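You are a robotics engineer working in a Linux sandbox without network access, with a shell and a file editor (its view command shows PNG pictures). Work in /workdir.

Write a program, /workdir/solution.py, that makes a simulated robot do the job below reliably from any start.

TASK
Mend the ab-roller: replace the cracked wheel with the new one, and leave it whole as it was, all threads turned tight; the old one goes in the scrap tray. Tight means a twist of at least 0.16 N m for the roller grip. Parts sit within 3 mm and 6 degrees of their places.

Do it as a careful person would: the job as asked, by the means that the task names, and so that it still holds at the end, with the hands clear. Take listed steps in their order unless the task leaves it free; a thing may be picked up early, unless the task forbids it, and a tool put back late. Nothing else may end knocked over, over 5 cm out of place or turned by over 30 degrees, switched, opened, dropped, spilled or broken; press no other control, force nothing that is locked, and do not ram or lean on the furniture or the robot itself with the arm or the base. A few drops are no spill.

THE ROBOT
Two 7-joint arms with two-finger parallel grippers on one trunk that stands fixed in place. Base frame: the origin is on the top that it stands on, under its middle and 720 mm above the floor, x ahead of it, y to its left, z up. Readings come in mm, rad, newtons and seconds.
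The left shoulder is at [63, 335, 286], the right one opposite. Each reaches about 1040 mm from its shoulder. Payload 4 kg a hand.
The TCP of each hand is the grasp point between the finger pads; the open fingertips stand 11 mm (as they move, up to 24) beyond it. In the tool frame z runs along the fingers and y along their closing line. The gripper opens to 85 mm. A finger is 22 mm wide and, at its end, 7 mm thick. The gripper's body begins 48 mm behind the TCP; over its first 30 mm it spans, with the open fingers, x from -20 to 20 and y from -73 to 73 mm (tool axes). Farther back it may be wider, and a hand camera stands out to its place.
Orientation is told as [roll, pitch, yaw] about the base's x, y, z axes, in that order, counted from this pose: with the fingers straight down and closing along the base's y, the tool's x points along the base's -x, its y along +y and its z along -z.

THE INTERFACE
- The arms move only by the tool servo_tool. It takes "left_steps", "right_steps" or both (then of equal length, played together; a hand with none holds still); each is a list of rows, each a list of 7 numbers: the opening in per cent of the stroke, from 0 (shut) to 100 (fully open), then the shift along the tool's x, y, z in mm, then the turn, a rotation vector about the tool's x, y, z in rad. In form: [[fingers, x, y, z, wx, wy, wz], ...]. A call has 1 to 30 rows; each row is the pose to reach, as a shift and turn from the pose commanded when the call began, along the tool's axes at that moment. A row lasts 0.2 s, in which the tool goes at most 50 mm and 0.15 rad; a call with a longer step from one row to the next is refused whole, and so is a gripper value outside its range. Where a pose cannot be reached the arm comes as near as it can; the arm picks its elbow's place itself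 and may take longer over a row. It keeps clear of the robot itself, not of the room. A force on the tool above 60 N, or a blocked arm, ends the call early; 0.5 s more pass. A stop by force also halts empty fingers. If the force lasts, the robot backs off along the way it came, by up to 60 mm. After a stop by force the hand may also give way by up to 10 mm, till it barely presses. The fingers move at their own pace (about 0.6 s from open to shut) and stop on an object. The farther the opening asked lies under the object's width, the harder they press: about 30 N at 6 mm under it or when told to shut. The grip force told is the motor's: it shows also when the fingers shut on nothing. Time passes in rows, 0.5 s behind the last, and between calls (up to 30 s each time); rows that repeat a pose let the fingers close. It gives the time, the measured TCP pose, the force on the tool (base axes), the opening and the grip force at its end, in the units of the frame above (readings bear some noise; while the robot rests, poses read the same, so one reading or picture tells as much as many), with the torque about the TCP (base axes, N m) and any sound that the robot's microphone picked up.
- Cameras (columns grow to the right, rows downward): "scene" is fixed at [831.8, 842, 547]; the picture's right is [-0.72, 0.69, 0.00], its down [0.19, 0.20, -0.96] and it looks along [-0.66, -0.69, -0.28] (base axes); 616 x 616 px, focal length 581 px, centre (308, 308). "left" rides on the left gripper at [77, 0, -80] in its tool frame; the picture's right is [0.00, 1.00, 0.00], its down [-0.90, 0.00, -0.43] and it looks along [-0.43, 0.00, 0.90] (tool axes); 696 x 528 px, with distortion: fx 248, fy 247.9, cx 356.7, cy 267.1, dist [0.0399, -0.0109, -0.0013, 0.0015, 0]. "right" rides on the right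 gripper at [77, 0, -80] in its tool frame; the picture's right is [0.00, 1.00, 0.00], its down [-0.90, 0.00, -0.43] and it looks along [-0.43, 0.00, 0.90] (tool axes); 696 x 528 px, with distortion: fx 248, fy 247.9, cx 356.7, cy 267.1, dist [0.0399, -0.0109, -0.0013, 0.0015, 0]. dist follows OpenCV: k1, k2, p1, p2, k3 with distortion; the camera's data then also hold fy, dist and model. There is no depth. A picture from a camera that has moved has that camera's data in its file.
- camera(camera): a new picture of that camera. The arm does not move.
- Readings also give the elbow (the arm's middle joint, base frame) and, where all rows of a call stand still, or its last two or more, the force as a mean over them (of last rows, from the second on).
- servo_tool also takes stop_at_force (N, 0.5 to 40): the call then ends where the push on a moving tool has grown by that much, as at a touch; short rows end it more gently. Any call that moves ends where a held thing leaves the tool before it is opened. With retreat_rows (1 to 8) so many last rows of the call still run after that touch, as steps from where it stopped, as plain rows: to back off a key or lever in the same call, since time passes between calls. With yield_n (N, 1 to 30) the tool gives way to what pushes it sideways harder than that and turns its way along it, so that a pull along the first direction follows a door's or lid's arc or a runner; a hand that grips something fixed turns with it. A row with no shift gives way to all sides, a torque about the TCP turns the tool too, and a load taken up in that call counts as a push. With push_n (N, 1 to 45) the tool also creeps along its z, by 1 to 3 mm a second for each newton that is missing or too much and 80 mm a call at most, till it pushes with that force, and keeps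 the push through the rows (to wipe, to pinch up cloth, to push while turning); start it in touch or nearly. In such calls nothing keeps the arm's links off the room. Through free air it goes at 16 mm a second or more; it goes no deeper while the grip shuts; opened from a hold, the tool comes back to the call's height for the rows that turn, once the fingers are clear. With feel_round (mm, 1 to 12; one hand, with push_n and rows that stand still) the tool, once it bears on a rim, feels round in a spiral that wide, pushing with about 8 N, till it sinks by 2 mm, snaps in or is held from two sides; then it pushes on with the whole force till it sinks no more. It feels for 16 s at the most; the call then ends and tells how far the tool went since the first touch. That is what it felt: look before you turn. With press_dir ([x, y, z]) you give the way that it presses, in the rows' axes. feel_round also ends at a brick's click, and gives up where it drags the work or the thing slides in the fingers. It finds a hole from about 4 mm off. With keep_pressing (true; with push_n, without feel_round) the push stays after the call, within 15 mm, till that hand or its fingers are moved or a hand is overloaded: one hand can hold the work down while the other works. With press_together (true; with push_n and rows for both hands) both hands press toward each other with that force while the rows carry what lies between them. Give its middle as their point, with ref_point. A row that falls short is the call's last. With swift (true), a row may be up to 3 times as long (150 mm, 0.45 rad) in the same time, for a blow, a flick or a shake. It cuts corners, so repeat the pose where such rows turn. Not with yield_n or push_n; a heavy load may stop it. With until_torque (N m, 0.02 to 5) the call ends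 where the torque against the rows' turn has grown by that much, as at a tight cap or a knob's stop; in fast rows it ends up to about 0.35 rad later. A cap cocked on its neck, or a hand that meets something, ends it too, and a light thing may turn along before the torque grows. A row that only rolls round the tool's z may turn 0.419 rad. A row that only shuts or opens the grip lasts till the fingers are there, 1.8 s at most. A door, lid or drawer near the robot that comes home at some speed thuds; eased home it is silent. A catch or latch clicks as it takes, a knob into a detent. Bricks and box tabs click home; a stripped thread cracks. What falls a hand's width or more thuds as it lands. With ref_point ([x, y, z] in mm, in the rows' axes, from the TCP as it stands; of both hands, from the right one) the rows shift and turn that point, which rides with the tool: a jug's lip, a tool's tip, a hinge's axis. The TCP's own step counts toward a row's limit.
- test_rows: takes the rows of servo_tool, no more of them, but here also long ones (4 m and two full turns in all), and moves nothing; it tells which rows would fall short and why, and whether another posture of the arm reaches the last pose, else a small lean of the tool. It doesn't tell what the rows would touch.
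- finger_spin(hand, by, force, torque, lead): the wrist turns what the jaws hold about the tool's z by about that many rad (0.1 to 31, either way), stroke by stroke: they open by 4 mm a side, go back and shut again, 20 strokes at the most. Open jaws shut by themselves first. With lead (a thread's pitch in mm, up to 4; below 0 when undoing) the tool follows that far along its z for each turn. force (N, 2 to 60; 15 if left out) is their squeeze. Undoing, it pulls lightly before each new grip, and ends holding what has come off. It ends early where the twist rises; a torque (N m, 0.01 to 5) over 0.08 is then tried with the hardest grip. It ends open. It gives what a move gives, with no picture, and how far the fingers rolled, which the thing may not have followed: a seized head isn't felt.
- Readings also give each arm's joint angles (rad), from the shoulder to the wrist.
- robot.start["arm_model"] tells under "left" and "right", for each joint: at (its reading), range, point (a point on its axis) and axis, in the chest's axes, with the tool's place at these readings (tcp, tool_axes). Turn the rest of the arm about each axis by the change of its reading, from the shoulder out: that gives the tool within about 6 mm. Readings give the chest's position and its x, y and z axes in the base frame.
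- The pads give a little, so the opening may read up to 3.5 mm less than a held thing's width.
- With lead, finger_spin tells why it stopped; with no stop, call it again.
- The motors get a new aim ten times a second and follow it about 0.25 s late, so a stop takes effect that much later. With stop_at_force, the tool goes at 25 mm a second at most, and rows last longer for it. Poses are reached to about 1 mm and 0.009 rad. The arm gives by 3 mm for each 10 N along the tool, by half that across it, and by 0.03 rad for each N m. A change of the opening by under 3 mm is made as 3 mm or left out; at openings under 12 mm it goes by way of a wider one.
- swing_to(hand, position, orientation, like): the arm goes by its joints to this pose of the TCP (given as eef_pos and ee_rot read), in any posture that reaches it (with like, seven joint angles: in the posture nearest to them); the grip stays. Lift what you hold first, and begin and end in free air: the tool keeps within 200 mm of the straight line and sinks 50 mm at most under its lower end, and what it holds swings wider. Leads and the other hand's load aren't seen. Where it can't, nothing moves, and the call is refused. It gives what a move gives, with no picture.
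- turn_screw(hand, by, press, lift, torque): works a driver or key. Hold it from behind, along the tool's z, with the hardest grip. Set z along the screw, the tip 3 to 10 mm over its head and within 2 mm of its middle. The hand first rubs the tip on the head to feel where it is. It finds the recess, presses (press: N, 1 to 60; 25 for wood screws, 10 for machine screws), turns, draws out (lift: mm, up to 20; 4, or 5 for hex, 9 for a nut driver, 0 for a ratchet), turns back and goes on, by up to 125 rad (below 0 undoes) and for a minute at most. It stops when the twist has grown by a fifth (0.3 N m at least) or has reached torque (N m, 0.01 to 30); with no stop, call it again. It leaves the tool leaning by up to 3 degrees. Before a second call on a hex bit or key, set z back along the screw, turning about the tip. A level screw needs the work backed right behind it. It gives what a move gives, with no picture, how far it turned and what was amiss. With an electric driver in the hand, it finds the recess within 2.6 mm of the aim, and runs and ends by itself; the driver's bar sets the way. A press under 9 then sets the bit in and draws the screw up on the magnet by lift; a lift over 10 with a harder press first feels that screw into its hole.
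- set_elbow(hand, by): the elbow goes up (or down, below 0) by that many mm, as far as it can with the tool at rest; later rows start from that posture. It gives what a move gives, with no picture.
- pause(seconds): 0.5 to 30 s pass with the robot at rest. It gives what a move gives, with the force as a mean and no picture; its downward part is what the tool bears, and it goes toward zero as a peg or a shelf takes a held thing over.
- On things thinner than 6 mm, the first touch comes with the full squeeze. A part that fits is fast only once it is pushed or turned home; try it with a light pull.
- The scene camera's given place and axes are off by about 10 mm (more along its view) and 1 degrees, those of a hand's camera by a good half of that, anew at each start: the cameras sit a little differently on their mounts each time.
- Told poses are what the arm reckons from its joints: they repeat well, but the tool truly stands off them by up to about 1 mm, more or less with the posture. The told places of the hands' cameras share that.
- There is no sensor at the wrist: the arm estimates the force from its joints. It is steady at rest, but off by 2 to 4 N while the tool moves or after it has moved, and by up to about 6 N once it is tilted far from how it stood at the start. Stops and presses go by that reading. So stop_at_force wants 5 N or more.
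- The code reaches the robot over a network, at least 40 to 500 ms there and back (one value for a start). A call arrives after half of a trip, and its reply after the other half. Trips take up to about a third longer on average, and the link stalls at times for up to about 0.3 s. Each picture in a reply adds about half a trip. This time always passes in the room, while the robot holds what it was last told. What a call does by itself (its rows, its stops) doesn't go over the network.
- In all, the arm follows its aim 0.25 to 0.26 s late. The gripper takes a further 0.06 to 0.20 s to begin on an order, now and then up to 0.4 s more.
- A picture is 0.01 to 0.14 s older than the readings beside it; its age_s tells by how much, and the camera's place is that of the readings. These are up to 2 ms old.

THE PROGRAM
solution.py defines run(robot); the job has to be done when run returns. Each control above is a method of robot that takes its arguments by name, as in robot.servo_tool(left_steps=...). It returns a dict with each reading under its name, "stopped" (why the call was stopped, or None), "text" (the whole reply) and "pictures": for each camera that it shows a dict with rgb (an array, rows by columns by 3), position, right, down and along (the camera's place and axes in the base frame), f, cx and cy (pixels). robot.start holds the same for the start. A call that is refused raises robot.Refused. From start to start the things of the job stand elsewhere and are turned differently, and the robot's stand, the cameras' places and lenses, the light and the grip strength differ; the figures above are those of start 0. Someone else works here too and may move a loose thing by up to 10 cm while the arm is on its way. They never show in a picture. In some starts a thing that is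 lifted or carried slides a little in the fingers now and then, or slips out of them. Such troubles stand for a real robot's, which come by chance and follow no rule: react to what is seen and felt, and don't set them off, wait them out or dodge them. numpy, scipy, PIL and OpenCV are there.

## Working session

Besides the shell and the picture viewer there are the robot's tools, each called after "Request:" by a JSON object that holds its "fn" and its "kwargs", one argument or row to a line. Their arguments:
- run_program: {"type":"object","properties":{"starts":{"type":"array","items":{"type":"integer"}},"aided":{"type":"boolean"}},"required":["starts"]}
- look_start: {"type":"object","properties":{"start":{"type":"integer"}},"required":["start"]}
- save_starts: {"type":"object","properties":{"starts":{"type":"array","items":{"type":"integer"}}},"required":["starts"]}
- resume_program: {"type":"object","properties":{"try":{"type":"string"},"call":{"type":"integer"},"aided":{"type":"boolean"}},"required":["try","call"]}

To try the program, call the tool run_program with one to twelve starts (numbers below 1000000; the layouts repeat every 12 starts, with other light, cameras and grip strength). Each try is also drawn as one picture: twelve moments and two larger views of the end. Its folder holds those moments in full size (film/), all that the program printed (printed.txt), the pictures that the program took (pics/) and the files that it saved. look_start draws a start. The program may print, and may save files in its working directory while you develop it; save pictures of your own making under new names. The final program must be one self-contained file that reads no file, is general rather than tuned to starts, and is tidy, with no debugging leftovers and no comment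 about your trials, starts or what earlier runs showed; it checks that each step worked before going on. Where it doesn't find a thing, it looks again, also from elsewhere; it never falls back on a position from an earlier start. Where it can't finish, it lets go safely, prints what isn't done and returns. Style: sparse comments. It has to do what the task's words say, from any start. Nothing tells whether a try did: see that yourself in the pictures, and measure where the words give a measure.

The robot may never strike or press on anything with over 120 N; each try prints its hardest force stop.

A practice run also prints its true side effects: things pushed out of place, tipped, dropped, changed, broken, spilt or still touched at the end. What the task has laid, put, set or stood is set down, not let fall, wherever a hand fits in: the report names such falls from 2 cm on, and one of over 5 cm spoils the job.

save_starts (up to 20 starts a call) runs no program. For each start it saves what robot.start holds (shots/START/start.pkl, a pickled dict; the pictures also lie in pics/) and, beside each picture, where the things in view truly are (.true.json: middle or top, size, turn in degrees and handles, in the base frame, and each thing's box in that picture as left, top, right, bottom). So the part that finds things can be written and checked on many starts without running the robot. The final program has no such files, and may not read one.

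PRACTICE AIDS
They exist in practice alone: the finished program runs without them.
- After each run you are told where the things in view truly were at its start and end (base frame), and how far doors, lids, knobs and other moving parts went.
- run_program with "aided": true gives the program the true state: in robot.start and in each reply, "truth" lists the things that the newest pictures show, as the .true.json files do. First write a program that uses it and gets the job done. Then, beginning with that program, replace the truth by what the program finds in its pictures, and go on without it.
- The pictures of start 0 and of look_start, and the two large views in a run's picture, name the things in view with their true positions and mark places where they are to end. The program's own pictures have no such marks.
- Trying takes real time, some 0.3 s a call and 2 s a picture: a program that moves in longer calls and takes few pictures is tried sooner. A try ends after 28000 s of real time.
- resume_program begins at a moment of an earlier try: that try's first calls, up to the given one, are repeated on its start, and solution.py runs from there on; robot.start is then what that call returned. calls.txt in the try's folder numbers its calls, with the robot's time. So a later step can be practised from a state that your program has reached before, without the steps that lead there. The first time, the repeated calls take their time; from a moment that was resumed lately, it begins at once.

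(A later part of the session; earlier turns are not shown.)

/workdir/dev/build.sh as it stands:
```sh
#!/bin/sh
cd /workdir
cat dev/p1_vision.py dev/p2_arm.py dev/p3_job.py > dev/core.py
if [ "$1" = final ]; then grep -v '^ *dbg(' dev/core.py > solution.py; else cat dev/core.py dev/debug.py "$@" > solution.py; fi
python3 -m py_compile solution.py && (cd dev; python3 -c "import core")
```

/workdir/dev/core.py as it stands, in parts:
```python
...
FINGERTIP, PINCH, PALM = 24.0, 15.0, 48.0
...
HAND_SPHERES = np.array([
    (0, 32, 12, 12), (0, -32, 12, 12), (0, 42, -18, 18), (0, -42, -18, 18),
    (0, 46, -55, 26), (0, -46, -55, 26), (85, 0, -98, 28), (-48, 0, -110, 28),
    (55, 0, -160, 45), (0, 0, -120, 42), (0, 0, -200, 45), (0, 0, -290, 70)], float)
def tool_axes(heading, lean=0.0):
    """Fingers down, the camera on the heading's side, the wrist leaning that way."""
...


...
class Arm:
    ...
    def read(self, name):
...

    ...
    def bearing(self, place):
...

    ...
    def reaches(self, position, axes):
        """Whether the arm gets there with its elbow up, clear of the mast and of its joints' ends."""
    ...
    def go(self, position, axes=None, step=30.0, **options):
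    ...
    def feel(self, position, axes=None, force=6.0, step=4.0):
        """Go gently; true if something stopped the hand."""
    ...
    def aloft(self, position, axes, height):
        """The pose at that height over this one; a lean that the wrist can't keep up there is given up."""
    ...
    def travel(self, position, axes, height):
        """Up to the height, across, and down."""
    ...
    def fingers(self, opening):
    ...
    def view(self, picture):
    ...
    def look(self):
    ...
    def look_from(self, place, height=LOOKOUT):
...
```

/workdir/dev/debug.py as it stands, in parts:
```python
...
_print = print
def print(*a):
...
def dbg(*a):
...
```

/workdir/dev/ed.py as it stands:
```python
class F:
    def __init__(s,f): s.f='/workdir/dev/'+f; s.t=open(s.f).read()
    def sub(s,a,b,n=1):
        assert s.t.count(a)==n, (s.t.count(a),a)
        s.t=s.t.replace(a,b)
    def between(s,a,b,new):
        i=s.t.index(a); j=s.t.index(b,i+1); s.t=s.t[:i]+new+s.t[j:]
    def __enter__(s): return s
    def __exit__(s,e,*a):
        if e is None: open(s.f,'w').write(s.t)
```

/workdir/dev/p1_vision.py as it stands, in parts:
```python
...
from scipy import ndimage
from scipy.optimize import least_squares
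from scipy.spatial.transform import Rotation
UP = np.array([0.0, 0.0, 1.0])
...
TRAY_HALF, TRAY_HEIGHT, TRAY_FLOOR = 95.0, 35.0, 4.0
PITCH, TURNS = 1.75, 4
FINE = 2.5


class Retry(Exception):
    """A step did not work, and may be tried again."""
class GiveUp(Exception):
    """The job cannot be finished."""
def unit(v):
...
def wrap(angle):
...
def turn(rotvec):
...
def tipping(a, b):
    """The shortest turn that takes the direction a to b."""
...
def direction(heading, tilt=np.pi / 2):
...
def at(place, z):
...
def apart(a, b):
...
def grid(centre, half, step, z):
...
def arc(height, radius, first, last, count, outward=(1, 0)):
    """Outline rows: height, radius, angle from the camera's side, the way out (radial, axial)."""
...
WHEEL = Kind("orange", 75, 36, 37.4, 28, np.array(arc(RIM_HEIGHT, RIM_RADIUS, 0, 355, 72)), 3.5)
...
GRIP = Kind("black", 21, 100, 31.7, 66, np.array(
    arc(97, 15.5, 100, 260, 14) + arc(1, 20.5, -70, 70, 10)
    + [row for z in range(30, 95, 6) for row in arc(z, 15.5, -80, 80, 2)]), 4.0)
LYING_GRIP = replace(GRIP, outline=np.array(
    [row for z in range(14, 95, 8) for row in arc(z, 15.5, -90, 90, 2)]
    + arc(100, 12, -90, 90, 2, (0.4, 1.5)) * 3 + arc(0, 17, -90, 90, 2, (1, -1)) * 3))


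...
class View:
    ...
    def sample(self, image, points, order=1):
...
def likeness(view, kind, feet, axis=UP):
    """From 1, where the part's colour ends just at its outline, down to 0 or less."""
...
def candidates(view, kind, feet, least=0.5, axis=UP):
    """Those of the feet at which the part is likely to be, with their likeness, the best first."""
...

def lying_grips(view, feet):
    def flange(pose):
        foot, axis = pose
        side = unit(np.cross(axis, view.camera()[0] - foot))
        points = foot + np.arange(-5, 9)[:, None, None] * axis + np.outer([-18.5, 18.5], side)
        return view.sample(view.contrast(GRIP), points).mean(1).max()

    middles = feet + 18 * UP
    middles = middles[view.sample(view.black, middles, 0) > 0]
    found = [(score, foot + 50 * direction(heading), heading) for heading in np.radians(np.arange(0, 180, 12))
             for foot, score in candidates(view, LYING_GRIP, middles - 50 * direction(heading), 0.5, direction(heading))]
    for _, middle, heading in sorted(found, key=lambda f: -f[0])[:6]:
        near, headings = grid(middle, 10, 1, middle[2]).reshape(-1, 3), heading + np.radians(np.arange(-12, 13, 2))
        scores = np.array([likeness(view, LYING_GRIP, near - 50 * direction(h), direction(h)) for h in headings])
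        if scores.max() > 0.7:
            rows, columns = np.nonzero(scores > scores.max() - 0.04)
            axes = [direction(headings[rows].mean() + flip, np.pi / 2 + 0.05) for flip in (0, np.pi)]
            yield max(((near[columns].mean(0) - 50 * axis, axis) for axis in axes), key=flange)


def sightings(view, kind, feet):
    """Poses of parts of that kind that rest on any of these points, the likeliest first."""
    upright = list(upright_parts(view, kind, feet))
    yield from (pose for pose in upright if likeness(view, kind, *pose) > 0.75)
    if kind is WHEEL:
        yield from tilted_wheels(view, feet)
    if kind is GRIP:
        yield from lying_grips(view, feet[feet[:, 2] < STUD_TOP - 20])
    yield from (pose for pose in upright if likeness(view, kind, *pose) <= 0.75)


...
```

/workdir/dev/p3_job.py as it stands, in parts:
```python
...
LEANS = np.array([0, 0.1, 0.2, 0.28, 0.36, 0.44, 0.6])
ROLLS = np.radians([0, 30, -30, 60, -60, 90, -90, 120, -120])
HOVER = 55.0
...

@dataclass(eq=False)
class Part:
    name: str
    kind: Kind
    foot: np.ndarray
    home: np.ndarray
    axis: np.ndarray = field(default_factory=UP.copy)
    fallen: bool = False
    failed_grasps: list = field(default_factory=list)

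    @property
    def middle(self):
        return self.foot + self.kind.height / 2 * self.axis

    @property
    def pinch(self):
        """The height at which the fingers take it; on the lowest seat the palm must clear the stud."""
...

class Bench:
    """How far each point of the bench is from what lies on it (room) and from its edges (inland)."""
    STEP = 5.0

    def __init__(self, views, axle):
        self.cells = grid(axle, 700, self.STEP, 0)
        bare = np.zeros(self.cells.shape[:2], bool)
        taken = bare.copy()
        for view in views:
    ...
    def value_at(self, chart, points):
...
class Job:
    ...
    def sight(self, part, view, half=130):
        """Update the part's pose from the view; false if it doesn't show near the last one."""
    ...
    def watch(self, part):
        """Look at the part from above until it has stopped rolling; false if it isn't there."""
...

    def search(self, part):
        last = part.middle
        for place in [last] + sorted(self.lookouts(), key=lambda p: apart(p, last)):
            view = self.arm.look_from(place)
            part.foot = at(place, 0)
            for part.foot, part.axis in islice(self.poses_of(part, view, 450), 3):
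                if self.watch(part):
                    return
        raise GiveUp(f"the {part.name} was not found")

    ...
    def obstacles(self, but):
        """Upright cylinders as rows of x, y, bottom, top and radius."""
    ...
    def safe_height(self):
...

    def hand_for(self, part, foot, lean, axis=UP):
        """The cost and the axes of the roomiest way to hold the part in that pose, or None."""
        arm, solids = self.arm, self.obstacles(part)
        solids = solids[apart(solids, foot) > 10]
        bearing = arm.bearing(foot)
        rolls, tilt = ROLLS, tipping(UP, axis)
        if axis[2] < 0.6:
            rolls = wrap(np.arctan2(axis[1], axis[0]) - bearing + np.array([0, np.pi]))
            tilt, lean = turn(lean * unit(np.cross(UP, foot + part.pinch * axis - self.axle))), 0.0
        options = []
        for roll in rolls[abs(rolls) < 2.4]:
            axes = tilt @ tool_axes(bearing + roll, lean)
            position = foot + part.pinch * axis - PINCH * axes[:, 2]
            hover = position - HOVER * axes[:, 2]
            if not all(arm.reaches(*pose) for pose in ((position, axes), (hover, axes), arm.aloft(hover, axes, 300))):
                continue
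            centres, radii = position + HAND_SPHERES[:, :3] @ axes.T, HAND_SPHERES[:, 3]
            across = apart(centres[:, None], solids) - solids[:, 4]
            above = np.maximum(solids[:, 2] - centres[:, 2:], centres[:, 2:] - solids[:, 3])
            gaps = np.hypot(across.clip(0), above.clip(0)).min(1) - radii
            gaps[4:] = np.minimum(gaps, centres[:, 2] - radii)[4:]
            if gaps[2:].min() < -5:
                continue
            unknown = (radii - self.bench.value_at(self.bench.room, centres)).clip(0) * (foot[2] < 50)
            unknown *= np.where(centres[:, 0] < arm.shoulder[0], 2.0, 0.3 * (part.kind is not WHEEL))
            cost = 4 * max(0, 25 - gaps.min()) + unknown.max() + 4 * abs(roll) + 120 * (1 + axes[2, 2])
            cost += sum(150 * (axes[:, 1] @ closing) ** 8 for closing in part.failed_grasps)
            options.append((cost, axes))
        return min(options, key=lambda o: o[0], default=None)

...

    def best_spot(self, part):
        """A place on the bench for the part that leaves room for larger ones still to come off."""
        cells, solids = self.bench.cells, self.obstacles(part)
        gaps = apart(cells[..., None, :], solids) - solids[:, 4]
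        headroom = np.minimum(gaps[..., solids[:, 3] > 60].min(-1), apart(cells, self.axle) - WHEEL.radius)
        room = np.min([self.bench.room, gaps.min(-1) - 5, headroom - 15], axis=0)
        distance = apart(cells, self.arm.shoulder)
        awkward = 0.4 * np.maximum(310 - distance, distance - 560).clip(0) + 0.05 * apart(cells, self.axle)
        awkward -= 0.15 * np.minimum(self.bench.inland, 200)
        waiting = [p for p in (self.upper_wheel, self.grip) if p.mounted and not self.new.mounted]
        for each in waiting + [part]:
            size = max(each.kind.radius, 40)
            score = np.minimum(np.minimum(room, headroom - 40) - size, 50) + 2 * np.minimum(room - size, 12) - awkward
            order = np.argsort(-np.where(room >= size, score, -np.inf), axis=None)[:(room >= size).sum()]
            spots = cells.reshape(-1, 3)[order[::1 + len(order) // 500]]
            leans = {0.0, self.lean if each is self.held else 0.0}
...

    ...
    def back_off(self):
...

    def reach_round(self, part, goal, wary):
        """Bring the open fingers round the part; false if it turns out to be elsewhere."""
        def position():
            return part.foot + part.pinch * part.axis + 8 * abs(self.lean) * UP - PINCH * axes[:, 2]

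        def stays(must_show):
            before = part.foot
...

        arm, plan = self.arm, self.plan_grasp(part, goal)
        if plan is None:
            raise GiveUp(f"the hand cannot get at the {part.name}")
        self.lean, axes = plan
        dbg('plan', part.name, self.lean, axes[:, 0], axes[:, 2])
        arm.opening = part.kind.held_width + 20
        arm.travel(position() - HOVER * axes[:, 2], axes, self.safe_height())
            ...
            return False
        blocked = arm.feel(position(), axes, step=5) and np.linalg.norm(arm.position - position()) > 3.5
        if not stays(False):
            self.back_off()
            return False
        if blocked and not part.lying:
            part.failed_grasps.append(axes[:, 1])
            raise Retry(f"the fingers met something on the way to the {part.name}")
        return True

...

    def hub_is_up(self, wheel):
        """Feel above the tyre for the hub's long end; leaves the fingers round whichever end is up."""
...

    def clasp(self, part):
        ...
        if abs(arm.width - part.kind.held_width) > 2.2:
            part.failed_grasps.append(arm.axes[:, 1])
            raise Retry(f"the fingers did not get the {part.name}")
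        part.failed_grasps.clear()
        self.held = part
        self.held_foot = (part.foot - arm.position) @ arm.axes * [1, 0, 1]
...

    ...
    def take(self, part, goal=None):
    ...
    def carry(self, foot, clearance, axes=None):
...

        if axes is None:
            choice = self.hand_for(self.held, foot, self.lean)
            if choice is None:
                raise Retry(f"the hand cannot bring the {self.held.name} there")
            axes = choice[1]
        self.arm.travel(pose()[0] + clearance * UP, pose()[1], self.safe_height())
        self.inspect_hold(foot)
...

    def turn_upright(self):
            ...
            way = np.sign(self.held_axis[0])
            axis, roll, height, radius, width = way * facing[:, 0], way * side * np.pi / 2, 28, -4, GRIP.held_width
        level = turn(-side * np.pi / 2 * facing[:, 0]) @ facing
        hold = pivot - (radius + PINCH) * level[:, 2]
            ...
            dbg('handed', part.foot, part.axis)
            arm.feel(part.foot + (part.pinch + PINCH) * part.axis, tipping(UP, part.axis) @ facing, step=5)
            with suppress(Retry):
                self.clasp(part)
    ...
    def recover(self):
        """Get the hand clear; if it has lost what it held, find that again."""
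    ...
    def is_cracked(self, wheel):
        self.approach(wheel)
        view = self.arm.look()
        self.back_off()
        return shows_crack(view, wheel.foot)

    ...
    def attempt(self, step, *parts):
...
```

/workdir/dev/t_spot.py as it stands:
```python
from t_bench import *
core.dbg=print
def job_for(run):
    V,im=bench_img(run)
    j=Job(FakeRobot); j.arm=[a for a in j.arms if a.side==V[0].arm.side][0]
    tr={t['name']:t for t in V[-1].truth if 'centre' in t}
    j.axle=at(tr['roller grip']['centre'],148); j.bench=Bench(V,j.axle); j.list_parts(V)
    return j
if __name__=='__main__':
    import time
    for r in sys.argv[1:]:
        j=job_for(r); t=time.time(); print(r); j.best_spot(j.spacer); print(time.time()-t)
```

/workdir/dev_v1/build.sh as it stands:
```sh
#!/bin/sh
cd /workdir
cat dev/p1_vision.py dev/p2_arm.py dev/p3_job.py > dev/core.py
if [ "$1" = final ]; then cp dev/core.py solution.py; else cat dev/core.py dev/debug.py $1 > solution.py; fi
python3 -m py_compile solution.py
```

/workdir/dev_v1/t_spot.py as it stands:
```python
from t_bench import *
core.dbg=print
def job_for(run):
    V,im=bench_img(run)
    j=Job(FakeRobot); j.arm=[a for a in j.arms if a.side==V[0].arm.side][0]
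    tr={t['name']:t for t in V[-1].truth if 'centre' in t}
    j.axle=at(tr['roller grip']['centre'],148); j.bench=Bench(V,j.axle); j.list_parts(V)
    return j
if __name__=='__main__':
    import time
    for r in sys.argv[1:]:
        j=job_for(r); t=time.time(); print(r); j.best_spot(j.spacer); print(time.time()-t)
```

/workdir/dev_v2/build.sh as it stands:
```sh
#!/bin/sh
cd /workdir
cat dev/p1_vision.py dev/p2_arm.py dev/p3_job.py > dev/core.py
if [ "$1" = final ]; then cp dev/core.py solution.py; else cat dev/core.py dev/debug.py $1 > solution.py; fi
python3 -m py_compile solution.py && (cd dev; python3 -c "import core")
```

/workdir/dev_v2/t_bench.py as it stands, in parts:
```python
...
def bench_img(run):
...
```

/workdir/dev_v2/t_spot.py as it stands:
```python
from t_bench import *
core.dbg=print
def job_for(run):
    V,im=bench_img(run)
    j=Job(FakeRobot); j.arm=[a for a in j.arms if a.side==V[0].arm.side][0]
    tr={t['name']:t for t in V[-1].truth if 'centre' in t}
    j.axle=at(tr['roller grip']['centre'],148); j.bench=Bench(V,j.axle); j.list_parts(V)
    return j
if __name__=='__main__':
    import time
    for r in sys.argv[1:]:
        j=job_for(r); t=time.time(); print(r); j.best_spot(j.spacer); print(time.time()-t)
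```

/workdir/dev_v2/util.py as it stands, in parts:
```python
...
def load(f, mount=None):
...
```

View /tmp/z.png

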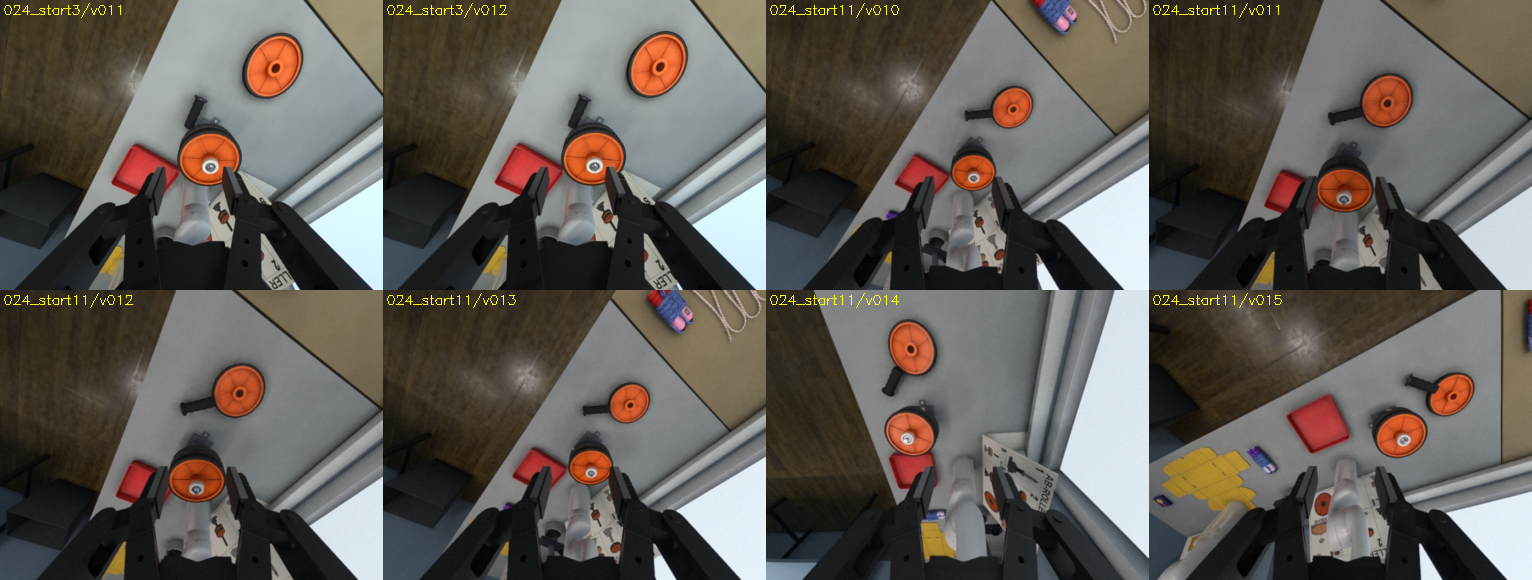

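```bash
cd /workdir/dev; python3 - <<'E'
from ed import F
with F('p1_vision.py') as f:
    f.sub("import least_squares","import differential_evolution, least_squares")
    f.between('LYING_GRIP = ','\n\n# ---','''LYING_GRIP = replace(GRIP, outline=np.array(
    [row for z in range(17, 98, 8) for row in arc(z, 15, -90, 90, 2)] + arc(3, 22, -90, 90, 2) * 2
    + arc(100, 11, -90, 90, 2, (0.4, 1.2)) * 3 + arc(0, 15, -90, 90, 2, (0, -0.9)) * 3))
''')
    f.between('def lying_grips(','def sightings(','''def match_lying(views, middle, heading):
    """The likeness and pose of the grip that lies about there; its height and slope need several views."""
    def pose(values):
        axis = direction(*values[3:])
        return values[:3] - GRIP.height / 2 * axis, axis

    def unlikeness(values):
        return -np.mean([likeness(view, LYING_GRIP, *pose(values)) for view in views])

    span = np.array([22, 22, 25, 0.3, 0.5] if len(views) > 1 else [12, 12, 0, 0.25, 0])
    guesses = [np.array([*middle, heading + flip, np.pi / 2]) for flip in (0, np.pi)]
    best = min((differential_evolution(unlikeness, np.column_stack([guess - span, guess + span]), seed=0,
                                       popsize=8, maxiter=40, polish=False) for guess in guesses), key=lambda r: r.fun)
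    return -best.fun, pose(best.x)


def lying_grips(view, feet):
    middles = feet + 18 * UP
    middles = middles[view.sample(view.black, middles, 0) > 0]
    found = []
    for heading in np.radians(np.arange(0, 360, 12)):
        half = GRIP.height / 2 * direction(heading)
        found += [(score, foot + half, heading)
                  for foot, score in candidates(view, LYING_GRIP, middles - half, 0.45, unit(half))]
    for _, middle, heading in sorted(found, key=lambda f: -f[0])[:5]:
        score, pose = match_lying([view], middle, heading)
        if score > 0.62:
            yield pose


''')
with F('p3_job.py') as f:
    f.sub('''                if self.watch(part):
                    return
''','''                if self.watch(part):
                    return self.survey(part) if part.lying else None
''')
    f.sub('''    def search(self, part):''','''    def survey(self, grip):
        """Measure a lying grip from three sides, since an end of it may rest on something."""
        middle, across = grip.middle, direction(self.arm.bearing(grip.middle) + np.pi / 2)
        views = [self.arm.look_from(middle + shift * across, self.safe_height()) for shift in (-100, 100, 0)]
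        score, (grip.foot, grip.axis) = match_lying(views, middle, np.arctan2(grip.axis[1], grip.axis[0]))
        dbg('survey', score, grip.middle, grip.axis)

    def search(self, part):''')
    f.between('        def stays(','        arm, plan =','''        def shows():
            if part.lying:
                return likeness(arm.look(), LYING_GRIP, part.foot, part.axis) > 0.3
            return part.mounted or self.sight(part, arm.look())

        def stays(must_show):
            before = part.foot
            if shows() or not must_show:
                return np.linalg.norm(part.foot - before) < 7
            self.back_off()
            self.search(part)
            return False

''')
E
cd ..; dev/build.sh; cat > dev/t_lie.py <<'E'
from util import *
import time
for run in ['019_start9','019_start0','019_start1','019_start2','019_start3','019_start11','021_start4','022_start0','022_start1','024_start3','024_start11']:
    V=[]
    for f in sorted(glob.glob(f'runs/{run}/v*.pkl')):
        d=pickle.load(open(f,'rb'))
        T=[t for t in d['truth'] if t['name']=='roller grip' and 'centre' in t and 0<t['centre'][2]<100 and t['tilt']>30]
        if T and 'look_from' in d['who'] and len(V)<5 and (not V or np.linalg.norm(np.array(T[0]['centre'])-c)<3): V.append(load(f)); t=T[0]; c=np.array(t['centre'])
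    if not V: continue
    o=[]; first=None
    for v in V:
        t0=time.time(); p=next(lying_grips(v,grid(c,130,FINE,30*(c[2]>40)).reshape(-1,3)),None); first=first or p
        o.append(p and (round(float(likeness(v,LYING_GRIP,*p)),2),int(np.degrees(np.arctan2(p[1][1],p[1][0])))))
    t1=time.time()-t0; t0=time.time()
    if not first: print(run,c,'none'); continue
    s,p=match_lying([V[0],V[1%len(V)],V[-1]],first[0]+50*first[1],np.arctan2(first[1][1],first[1][0]))
    print(run,c,t['tilt'],o,round(t1,1),'|',round(s,2),(p[0]+50*p[1]-c).round(),p[1],round(time.time()-t0,1))
E
python3 dev/t_lie.py; cd dev; python3 - <<'E'
import os; os.chdir('/workdir')
from t_spot import *
core.dbg=lambda *a:0
j=job_for('runs/024_start3'); g=j.grip
g.foot,g.axis=np.array([235.13,-613.84,20.5]),unit(np.array([-0.2,0.98,-0.05]))
for l in (0,.2,.36,.44,.6,.7,.8):
    tilt=turn(l*unit(np.cross(UP,g.foot+66*g.axis-j.axle)))
    for h in (np.arctan2(.98,-.2)-np.pi,):
        axes=tilt@tool_axes(h); pos=g.foot+66*g.axis-15*axes[:,2]; S=j.obstacles(g)
        c,r=pos+HAND_SPHERES[:,:3]@axes.T,HAND_SPHERES[:,3]
        gaps=np.hypot((apart(c[:,None],S)-S[:,4]).clip(0),np.maximum(S[:,2]-c[:,2:],c[:,2:]-S[:,3]).clip(0)).min(1)-r
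        print(l,j.arm.reaches(pos,axes),gaps.round(),(c[:,2]-r).round()[:4])
E
```

```text
019_start9 [299. 148.  50.] 98 [(0.9, 98), (0.95, 97), (0.92, 99), (0.94, 97)] 0.2 | 0.92 [-0.  1. -6.] [-0.16  0.98 -0.08] 1.2
019_start3 [ 167. -697.   18.] 92 [(1.0, -145), (1.0, -142)] 0.2 | 1.0 [ 1.  1. -6.] [-0.82 -0.56 -0.11] 1.1
021_start4 [202. -89.  19.] 93 [(0.79, -88), (0.76, -91), (0.78, -89), (0.79, -90)] 0.3 | 0.8 [-0. -1. -1.] [-0.06 -0.92 -0.38] 1.0
022_start0 [  83. -283.   18.] 92 [(0.87, -9), (0.89, -9), (0.89, -9), (0.84, -10)] 0.2 | 0.88 [ -1.   1. -14.] [ 0.98 -0.16  0.07] 1.5
022_start1 [ 299. -622.   18.] 92 [(0.96, 115), (1.0, 115), (1.0, 116), (0.92, 116), (0.92, 117)] 0.4 | 0.96 [ 0.  2. -7.] [-0.43  0.9   0.01] 1.0
024_start3 [ 224. -565.   18.] 92 [(0.85, 100), (0.79, 101), (0.81, 100), (0.87, 99)] 0.4 | 0.83 [ -0.   3. -16.] [-0.17  0.98  0.11] 1.1
024_start11 [ 278. -712.   30.] 77 [(0.96, -136), (0.97, -134), (0.97, -135), (0.94, -136), (0.86, -132)] 0.3 | 0.91 [-0.  2. -7.] [-0.7  -0.71  0.04] 1.0Traceback (most recent call last):
  File "<stdin>", line 2, in <module>
ModuleNotFoundError: No module named 't_spot'
```

```bash
cd /workdir/dev; python3 - <<'E'
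from ed import F
with F('p1_vision.py') as f:
    f.between('def match_lying(','def lying_grips(','''def match_lying(views, middle, heading):
    """The likeness and pose of the grip that lies about there; its ends' heights need several views."""
    def pose(values):
        x, y, heading, foot_height, top_height = values
        axis = direction(heading, np.arccos((top_height - foot_height) / GRIP.height))
        return at((x, y), (foot_height + top_height) / 2) - GRIP.height / 2 * axis, axis

    def unlikeness(values):
        return -np.mean([likeness(view, LYING_GRIP, *pose(values)) for view in views])

    play = 30 * (len(views) > 1)
    place = [(value - 12 - play / 3, value + 12 + play / 3) for value in middle[:2]]
    heights = [(max(middle[2] - play, LYING_HEIGHT), middle[2] + play + 1)] * 2
    best = min((differential_evolution(unlikeness, place + [(way - 0.3, way + 0.3)] + heights,
                                       seed=0, popsize=8, maxiter=40, polish=False)
                for way in (heading, heading + np.pi)), key=lambda result: result.fun)
    return -best.fun, pose(best.x)


''')
    f.sub("    middles = feet + 18 * UP","    middles = feet + LYING_HEIGHT * UP")
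    f.sub("PITCH, TURNS = 1.75, 4\n","PITCH, TURNS = 1.75, 4\nLYING_HEIGHT = 18.0\n")
E
cd ..; dev/build.sh; python3 dev/t_lie.py | sed 's/\[(.*)\]//'; PYTHONPATH=dev python3 - <<'E'
from t_spot import *
core.dbg=lambda *a:0
j=job_for('runs/024_start3'); g=j.grip
g.foot,g.axis=np.array([235.13,-613.84,20.5]),unit(np.array([-0.2,0.98,-0.05]))
for l in (0,.2,.36,.44,.6,.7,.8):
    tilt=turn(l*unit(np.cross(UP,g.foot+66*g.axis-j.axle)))
    for h in (np.arctan2(.98,-.2)-np.pi,):
        axes=tilt@tool_axes(h); pos=g.foot+66*g.axis-15*axes[:,2]; S=j.obstacles(g)
        c,r=pos+HAND_SPHERES[:,:3]@axes.T,HAND_SPHERES[:,3]
        gaps=np.hypot((apart(c[:,None],S)-S[:,4]).clip(0),np.maximum(S[:,2]-c[:,2:],c[:,2:]-S[:,3]).clip(0)).min(1)-r
        print(l,j.arm.reaches(pos,axes),gaps.round(),(c[:,2]-r).round()[:4])
E
```

```text
019_start9 [299. 148.  50.] 98  0.4 | 0.92 [ -2.   3. -14.] [-0.15  0.99 -0.02] 1.4
019_start3 [ 167. -697.   18.] 92  0.4 | 1.0 [ 3. -1.  3.] [-0.82 -0.56 -0.06] 1.6
021_start4 [202. -89.  19.] 93  0.6 | 0.78 [1. 0. 3.] [-0.03 -1.   -0.05] 1.3
022_start0 [  83. -283.   18.] 92  0.4 | 0.85 [1. 2. 3.] [ 0.98 -0.17  0.06] 1.5
022_start1 [ 299. -622.   18.] 92  0.6 | 0.94 [-1.  2.  0.] [-0.45  0.89 -0.  ] 1.5
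024_start3 [ 224. -565.   18.] 92  0.6 | 0.82 [ 3. -1.  1.] [-0.17  0.99 -0.  ] 1.4
024_start11 [ 278. -712.   30.] 77  0.5 | 0.9 [-0.  2. -8.] [-0.7  -0.71 -0.  ] 1.1Traceback (most recent call last):
  File "<stdin>", line 1, in <module>
  File "/workdir/dev/t_spot.py", line 1, in <module>
    from t_bench import *
  File "/workdir/dev/t_bench.py", line 1, in <module>
    from util import *
  File "/workdir/dev/util.py", line 2, in <module>
    from core import *
  File "/workdir/dev/core.py", line 11, in <module>
    import cv2
ModuleNotFoundError: No module named 'cv2'
```

```bash
cd /workdir; cat > dev/t_plan.py <<'E'
from t_spot import *
core.dbg=lambda *a:0
j=job_for('runs/024_start3'); g=j.grip
g.foot,g.axis=np.array([235.13,-613.84,20.5]),unit(np.array([-0.2,0.98,-0.05]))
for l in (0,.2,.36,.44,.6,.7,.8):
    tilt=turn(l*unit(np.cross(UP,g.foot+66*g.axis-j.axle)))
    for h in (np.arctan2(.98,-.2)-np.pi,):
        axes=tilt@tool_axes(h); pos=g.foot+66*g.axis-15*axes[:,2]; S=j.obstacles(g)
        c,r=pos+HAND_SPHERES[:,:3]@axes.T,HAND_SPHERES[:,3]
        gaps=np.hypot((apart(c[:,None],S)-S[:,4]).clip(0),np.maximum(S[:,2]-c[:,2:],c[:,2:]-S[:,3]).clip(0)).min(1)-r
        print(l,j.arm.reaches(pos,axes),gaps.round(),(c[:,2]-r).round()[:4])
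E
python3 dev/t_plan.py
```

```text
Traceback (most recent call last):
  File "/workdir/dev/t_plan.py", line 3, in <module>
    j=job_for('runs/024_start3'); g=j.grip
  File "/workdir/dev/t_spot.py", line 4, in job_for
    V,im=bench_img(run)
         ~~~~~~~~~^^^^^
  File "/workdir/dev/t_bench.py", line 7, in bench_img
    tr={t['name']:t for t in V[-1].truth if 'centre' in t}
                             ~^^^^
IndexError: list index out of range
```

```bash
cd /workdir; sed -n 2,8p dev/t_bench.py | cut -c1-220; sed -i "s/'survey>look_from'/'get_ready>look_from'/" dev/t_bench.py; python3 - <<'E'
import re
t=open('/workdir/dev/t_spot.py').read()
t=t.replace("from t_bench import *","from util import *").replace("    V,im=bench_img(run)\n","    V=[v for v in map(load,sorted(glob.glob(run+'/v00*.pkl'))) if v.who.endswith('get_ready>look_from')]\n")
open('/workdir/dev/t_spot.py','w').write(t)
E
python3 dev/t_plan.py
```

```text
def bench_img(run):
    V=[load(f) for f in sorted(glob.glob(run+'/v*.pkl'))]
    mount=V[-1].mount
    V=[v for v in V if v.who.startswith('get_ready') and 'look_from' in v.who and 'find_roller' not in v.who]
    for v in V: v.mount=mount
    tr={t['name']:t for t in V[-1].truth if 'centre' in t}
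    axle=np.array(tr['roller grip']['centre'],float)
0 True [ -8.  44. -18.  47.  -4.  24.  40. -28.  -2. -39.   3.  59.] [ 8.  8. 32. 32.]
0.2 True [ -7.  44. -13.  53.  -7.  40.  60. -17.  29. -13.  18.  76.] [13.  3. 38. 25.]
0.36 True [ -5.  43.  -7.  56. -10.  52.  74.   2.  54.   8.  41.  92.] [17. -1. 42. 18.]
0.44 True [ -4.  43.  -4.  58. -11.  58.  80.  11.  66.  18.  53. 102.] [19. -3. 44. 14.]
0.6 True [ -2.  41.   3.  59.  -5.  70.  94.  29.  87.  37.  80. 124.] [23. -7. 46.  7.]
0.7 True [ -0.  40.   8.  60.   1.  77. 102.  41.  99.  48.  96. 140.] [ 25. -10.  47.   2.]
0.8 True [  2.  38.  12.  60.   9.  81. 108.  51. 109.  58. 112. 156.] [ 26. -12.  47.  -3.]
```

```bash
cd /workdir/dev; python3 - <<'E'
from ed import F
with F('p3_job.py') as f:
    f.between('    def hand_for(','    def best_spot(','''    def ways_to_hold(self, part, foot, axis, lean):
        """The wrist's roll, the height on the part and the tool's axes for each way to hold it."""
        bearing = self.arm.bearing(foot)
        if axis[2] > 0.6:
            return [(roll, part.pinch, tipping(UP, axis) @ tool_axes(bearing + roll, lean)) for roll in ROLLS]
        rolls = wrap(np.arctan2(axis[1], axis[0]) - bearing + np.array([0, np.pi]))
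        return [(roll, pinch, turn(lean * direction(hinge)) @ tool_axes(bearing + roll))
                for roll in rolls[abs(rolls) < 2.4] for pinch in (22, part.pinch, 84)
                for hinge in np.arange(4) * np.pi / 4]

    def hand_for(self, part, foot, lean, axis=UP):
        """The roomiest way to hold the part in that pose, or None."""
        arm, solids = self.arm, self.obstacles(part)
        solids = solids[apart(solids, foot) > 10]
        options = []
        for roll, pinch, axes in self.ways_to_hold(part, foot, axis, lean):
            position = foot + pinch * axis - PINCH * axes[:, 2]
            hover = position - HOVER * axes[:, 2]
            if not all(arm.reaches(*pose) for pose in ((position, axes), (hover, axes), arm.aloft(hover, axes, 300))):
                continue
            centres, radii = position + HAND_SPHERES[:, :3] @ axes.T, HAND_SPHERES[:, 3]
            across = apart(centres[:, None], solids) - solids[:, 4]
            above = np.maximum(solids[:, 2] - centres[:, 2:], centres[:, 2:] - solids[:, 3])
            gaps = np.hypot(across.clip(0), above.clip(0)).min(1) - radii
            gaps[4:] = np.minimum(gaps, centres[:, 2] - radii)[4:]
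            if gaps[2:].min() < -5:
                continue
            unknown = (radii - self.bench.value_at(self.bench.room, centres)).clip(0) * (foot[2] < 50)
            unknown *= np.where(centres[:, 0] < arm.shoulder[0], 2.0, 0.3 * (part.kind is not WHEEL))
            cost = 4 * max(0, 25 - gaps.min()) + unknown.max() + 4 * abs(roll) + 120 * (1 + axes[2, 2])
            cost += abs(pinch - part.pinch) / 2 + 150 * sum(
                (axes[:, 1] @ failed.axes[:, 1]) ** 8 for failed in part.failed_grasps if failed.pinch == pinch)
            options.append(Grasp(cost, axes, lean, pinch))
        return min(options, key=lambda grasp: grasp.cost, default=None)

    def plan_grasp(self, part, goal):
        """The grasp that suits both where the part is and where it goes, or None."""
        options = []
        for lean in np.unique([LEANS, -LEANS]):
            here = self.hand_for(part, part.foot, lean, part.axis)
            there = Grasp(60 * lean ** 2) if goal is None else self.hand_for(part, goal, lean)
            if here and there:
                options.append(replace(here, cost=here.cost + there.cost + 40 * abs(lean)))
        return min(options, key=lambda grasp: grasp.cost, default=None)

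''')
    f.sub('''class Bench:''','''@dataclass
class Grasp:
    cost: float
    axes: np.ndarray = None
    lean: float = 0.0
    pinch: float = 0.0


class Bench:''')
    f.sub("part.foot + part.pinch * part.axis + 8 * abs(self.lean) * UP","part.foot + grasp.pinch * part.axis + 8 * abs(self.lean) * UP")
    f.sub('''        arm, plan = self.arm, self.plan_grasp(part, goal)
        if plan is None:
            raise GiveUp(f"the hand cannot get at the {part.name}")
        self.lean, axes = plan
        dbg('plan', part.name, self.lean, axes[:, 0], axes[:, 2])
''','''        arm, grasp = self.arm, self.plan_grasp(part, goal)
        if grasp is None:
            raise GiveUp(f"the hand cannot get at the {part.name}")
        self.grasp, self.lean, axes = grasp, grasp.lean, grasp.axes
        dbg('plan', part.name, self.lean, axes[:, 0], axes[:, 2], grasp.pinch, round(grasp.cost))
''')
    f.sub("            part.failed_grasps.append(axes[:, 1])\n","")
    f.sub("            part.failed_grasps.append(arm.axes[:, 1])\n","")
    f.sub("        part.failed_grasps.clear()\n","")
    f.sub("self.grasp, self.lean, axes = grasp, grasp.lean, grasp.axes","self.lean, axes = grasp.lean, grasp.axes")
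    f.between("    def reach_round(","    def hub_is_up(",'''    def reach_round(self, part, grasp, wary):
        """Bring the open fingers round the part; false if it turns out to be elsewhere."""
        def position():
            return part.foot + grasp.pinch * part.axis + 8 * abs(grasp.lean) * UP - PINCH * axes[:, 2]

        def shows():
            if part.lying:
                return likeness(arm.look(), LYING_GRIP, part.foot, part.axis) > 0.3
            return part.mounted or self.sight(part, arm.look())

        def stays(must_show):
            before = part.foot
            if shows() or not must_show:
                return np.linalg.norm(part.foot - before) < 7
            self.back_off()
            self.search(part)
            return False

        arm, axes = self.arm, grasp.axes
        dbg('plan', part.name, grasp.lean, axes[:, 0], axes[:, 2], grasp.pinch, round(grasp.cost))
        arm.opening = part.kind.held_width + 20
        arm.travel(position() - HOVER * axes[:, 2], axes, self.safe_height())
        if not stays(wary):
            return False
        blocked = arm.feel(position(), axes, step=5) and np.linalg.norm(arm.position - position()) > part.leeway
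        if not stays(False):
            self.back_off()
            return False
        if blocked:
            raise Retry(f"the fingers met something on the way to the {part.name}")
        return True

    def approach(self, part, goal=None):
        for tries in range(6):
            grasp = self.plan_grasp(part, goal)
            if grasp is None:
                raise GiveUp(f"the hand cannot get at the {part.name}")
            part.tried_grasps.append(grasp)
            if self.reach_round(part, grasp, wary=tries == 0):
                self.lean = grasp.lean
                return
            part.tried_grasps.pop()
        raise Retry(f"the {part.name} does not stay put")

''')
    f.sub("> part.leeway","> (14 if part.lying else 3.5)")
    f.sub("        blocked = arm.feel(position(), axes, step=5) and np.linalg.norm(arm.position - position()) > (14 if part.lying else 3.5)\n","        arm.feel(position(), axes, step=5)\n        blocked = np.linalg.norm(arm.position - position()) > (14 if part.lying else 3.5)\n")
    f.sub("(axes[:, 1] @ failed.axes[:, 1]) ** 8 for failed in part.failed_grasps if failed.pinch == pinch)","(axes[:, 1] @ tried.axes[:, 1]) ** 8 for tried in part.tried_grasps if tried.pinch == pinch)")
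    f.sub("    failed_grasps: list","    tried_grasps: list")
    f.sub('''            raise Retry(f"the fingers did not get the {part.name}")
''','''            raise Retry(f"the fingers did not get the {part.name}")
        part.tried_grasps.clear()
''')
    f.sub('''        self.approach(wheel)
''','''        self.approach(wheel)
        wheel.tried_grasps.clear()
''')
    f.sub('''            choice = self.hand_for(self.held, foot, self.lean)
            if choice is None:
                raise Retry(f"the hand cannot bring the {self.held.name} there")
            axes = choice[1]
''','''            grasp = self.hand_for(self.held, foot, self.lean)
            if grasp is None:
                raise Retry(f"the hand cannot bring the {self.held.name} there")
            axes = grasp.axes
''')
    f.sub('''            axis, roll, height, radius, width = way * facing[:, 0], way * side * np.pi / 2, 28, -4, GRIP.held_width
''','''            axis, roll, radius, width = way * facing[:, 0], way * side * np.pi / 2, -4, GRIP.held_width
            height = 28 if -self.held_foot @ self.held_axis > GRIP.height / 2 else 54
''')
    f.sub('''            arm.feel(part.foot + (part.pinch + PINCH) * part.axis, tipping(UP, part.axis) @ facing, step=5)
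''','''            pinch = part.pinch if part.kind is WHEEL else height + 30
            arm.feel(part.foot + (pinch + PINCH) * part.axis, tipping(UP, part.axis) @ facing, step=5)
''')
E
cat > x_lay.py <<'E'

def _mend(self):
    self.attempt(self.get_ready)
    rng = np.random.default_rng([3, int(self.robot.start['pictures']['scene']['rgb'].sum())])
    for k in range(4):
        self.take(self.grip)
        cells = self.bench.cells[(self.bench.inland > 130) & (self.bench.room > 10) & (abs(apart(self.bench.cells, self.axle) - 190) < 70) & (abs(apart(self.bench.cells, self.arm.shoulder) - 380) < 130)]
        spot = cells[rng.integers(len(cells))]
        a = tool_axes(self.arm.bearing(spot))
        self.arm.travel(at(spot, 150), turn(0.4 * direction(rng.uniform(0, 6.28))) @ a, 350)
        self.arm.fingers(70); self.arm.go(at(spot, 260), a)
        _print('DROP', 'grip', 'x', self.arm.position, file=_log)
        self.recover()
        self.attempt(self.put_aside, self.grip)
        print('stood', k)
Job.mend = _mend
E
cd ..; dev/build.sh dev/x_lay.py
```

```text
(no output)
```

Request:
{"fn": "run_program", "kwargs": {
  "starts": [3,4,7,11],
  "aided": true
}}

```text
start 3: the program ran to its end; ended at 351 s after 216 calls; force stops 0; side effects: none; picture: runs/025_start3/film.png
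truly, at the start (base frame, mm): wheel middle [119.0, -779.0, 18.0], turned 104.0 degrees; wheel middle [150.0, -520.0, 166.0], turned 90.0 degrees; white spacer middle [150.0, -520.0, 190.0], turned 90.0 degrees; roller grip middle [150.0, -520.0, 246.0], turned 90.0 degrees; cracked wheel middle [150.0, -520.0, 130.0], turned 90.0 degrees; scrap top [240.0, -270.0, 4.0], turned 90.0 degrees
truly, at the end (base frame, mm): wheel middle [119.0, -779.0, 18.0], turned 104.0 degrees; wheel middle [150.0, -520.0, 166.0], turned 90.0 degrees; white spacer middle [150.0, -520.0, 190.0], turned 90.0 degrees; roller grip middle [-137.0, -804.0, 50.0], turned 132.0 degrees; cracked wheel middle [150.0, -520.0, 130.0], turned 90.0 degrees; scrap top [240.0, -270.0, 4.0], turned 90.0 degrees
truly, parts that move: yellow prize box left inner wall turns from 90 (shut) to 0 (open) degrees: 0 at the start, 0 to 0 on the way, 0 at the end; yellow prize box front wall turns from 90 (shut) to 0 (open) degrees: 0 at the start, 0 to 0 on the way, 0 at the end; yellow prize box right front ear turns from 90 (shut) to 0 (open) degrees: -0 at the start, -0 to -0 on the way, -0 at the end
stood 0
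stood 1
stood 2
stood 3
Done: the roller has its new wheel, its grip is tight, and the old wheel lies in the tray.

start 4: the program ran to its end; ended at 406 s after 222 calls; force stops 0; side effects: none; picture: runs/025_start4/film.png
truly, at the start (base frame, mm): wheel middle [310.0, -249.0, 18.0], turned 149.0 degrees; wheel middle [150.0, -20.0, 166.0], turned 90.0 degrees; white spacer middle [150.0, -20.0, 190.0], turned 90.0 degrees; roller grip middle [150.0, -20.0, 246.0], turned 90.0 degrees; cracked wheel middle [150.0, -20.0, 130.0], turned 90.0 degrees; scrap top [241.0, 230.0, 4.0], turned 90.0 degrees
truly, at the end (base frame, mm): wheel middle [310.0, -249.0, 18.0], turned 149.0 degrees; wheel middle [150.0, -20.0, 166.0], turned 90.0 degrees; white spacer middle [150.0, -20.0, 190.0], turned 90.0 degrees; roller grip middle [311.0, -92.0, 50.0], turned -119.0 degrees; cracked wheel middle [150.0, -20.0, 130.0], turned 90.0 degrees; scrap top [241.0, 230.0, 4.0], turned 90.0 degrees; red wound rope middle [248.0, -505.0, 16.0], turned 93.0 degrees
stood 0
Trouble: the fingers did not get the grip
Trouble: the left hand did not arrive (out of reach)
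Trouble: the left hand did not arrive (out of reach)
Trouble: the right hand did not get the grip
Trouble: the right hand did not get the grip
Trouble: the right hand did not get the grip
Stopped, as a step kept failing. Not done: taking the roller apart; scrapping the cracked wheel; mounting the wheels and the spacer; screwing the grip on tight.

start 7: the program crashed; ended at 171 s after 87 calls; force stops 0; side effects: ar grip is still touched; picture: runs/025_start7/film.png
truly, at the start (base frame, mm): wheel middle [140.0, -767.0, 18.0], turned -164.0 degrees; wheel middle [150.0, -520.0, 166.0], turned 90.0 degrees; white spacer middle [150.0, -520.0, 190.0], turned 90.0 degrees; roller grip middle [150.0, -520.0, 246.0], turned 90.0 degrees; cracked wheel middle [150.0, -520.0, 130.0], turned 90.0 degrees; scrap top [240.0, -270.0, 4.0], turned 90.0 degrees
truly, at the end (base frame, mm): wheel middle [140.0, -767.0, 18.0], turned -164.0 degrees; wheel middle [150.0, -520.0, 166.0], turned 90.0 degrees; white spacer middle [150.0, -520.0, 190.0], turned 90.0 degrees; roller grip middle [-68.0, -578.0, 157.0], turned 110.0 degrees; cracked wheel middle [150.0, -520.0, 130.0], turned 90.0 degrees; scrap top [240.0, -270.0, 4.0], turned 90.0 degrees; leaflet middle [-109.0, -298.0, 133.0], turned 88.0 degrees; yellow prize box right front ear middle [330.0, 505.0, 2.0], turned to -0.0 degrees (shut 90.0, open 0.0)
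truly, parts that move: yellow prize box right front ear turns from 90 (shut) to 0 (open) degrees: -0 at the start, -0 to -0 on the way, -0 at the end
Traceback (most recent call last):
  File "solution.py", line 1354, in run
    job.mend()
    ~~~~~~~~^^
  File "solution.py", line 1416, in _mend
    self.arm.travel(at(spot, 150), turn(0.4 * direction(rng.uniform(0, 6.28))) @ a, 350)
    ~~~~~~~~~~~~~~~^^^^^^^^^^^^^^^^^^^^^^^^^^^^^^^^^^^^^^^^^^^^^^^^^^^^^^^^^^^^^^^^^^^^^
  File "solution.py", line 534, in travel
    raise Retry(f"the {self.side} hand did not arrive ({(stopped or 'out of reach').split(';')[0]})")
<run_path>.Retry: the right hand did not arrive (out of reach)

start 11: the program ran to its end; ended at 482 s after 276 calls; force stops 3, the hardest at 101 N; side effects: none; picture: runs/025_start11/film.png
truly, at the start (base frame, mm): wheel middle [195.0, -798.0, 18.0], turned -152.0 degrees; wheel middle [201.0, -570.0, 166.0], turned 90.0 degrees; white spacer middle [200.0, -570.0, 190.0], turned 90.0 degrees; roller grip middle [201.0, -570.0, 246.0], turned 90.0 degrees; cracked wheel middle [201.0, -570.0, 130.0], turned 90.0 degrees; scrap top [291.0, -320.0, 4.0], turned 90.0 degrees
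truly, at the end (base frame, mm): wheel middle [195.0, -798.0, 18.0], turned -152.0 degrees; wheel middle [200.0, -570.0, 166.0], turned 81.0 degrees; white spacer middle [201.0, -570.0, 190.0], turned 83.0 degrees; roller grip middle [-89.0, -855.0, 50.0], turned 167.0 degrees; cracked wheel middle [200.0, -570.0, 130.0], turned 90.0 degrees; scrap top [291.0, -320.0, 4.0], turned 90.0 degrees
truly, parts that move: yellow prize box right front ear turns from 90 (shut) to 0 (open) degrees: -0 at the start, -0 to -0 on the way, -0 at the end; yellow prize box left inner wall turns from 90 (shut) to 0 (open) degrees: 0 at the start, 0 to 0 on the way, 0 at the end; yellow prize box left wall top turns from 90 (shut) to 0 (open) degrees: 0 at the start, 0 to 0 on the way, 0 at the end; yellow prize box front wall turns from 90 (shut) to 0 (open) degrees: 0 at the start, 0 to 0 on the way, 0 at the end; yellow prize box right outer wall turns from 90 (shut) to 0 (open) degrees: -0 at the start, -0 to -0 on the way, -0 at the end
stood 0
stood 1
Trouble: the right hand did not arrive (stopped in row 6 (right hand): the force on the tool passed its limit at 93 N (the readings are from after the stop))
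Trouble: the right hand did not arrive (stopped in row 6 (right hand): the force on the tool passed its limit at 101 N (the readings are from after the stop))
Trouble: the right hand did not arrive (stopped in row 6 (right hand): the force on the tool passed its limit at 68 N (the readings are from after the stop))
stood 2
stood 3
Done: the roller has its new wheel, its grip is tight, and the old wheel lies in the tray.
```

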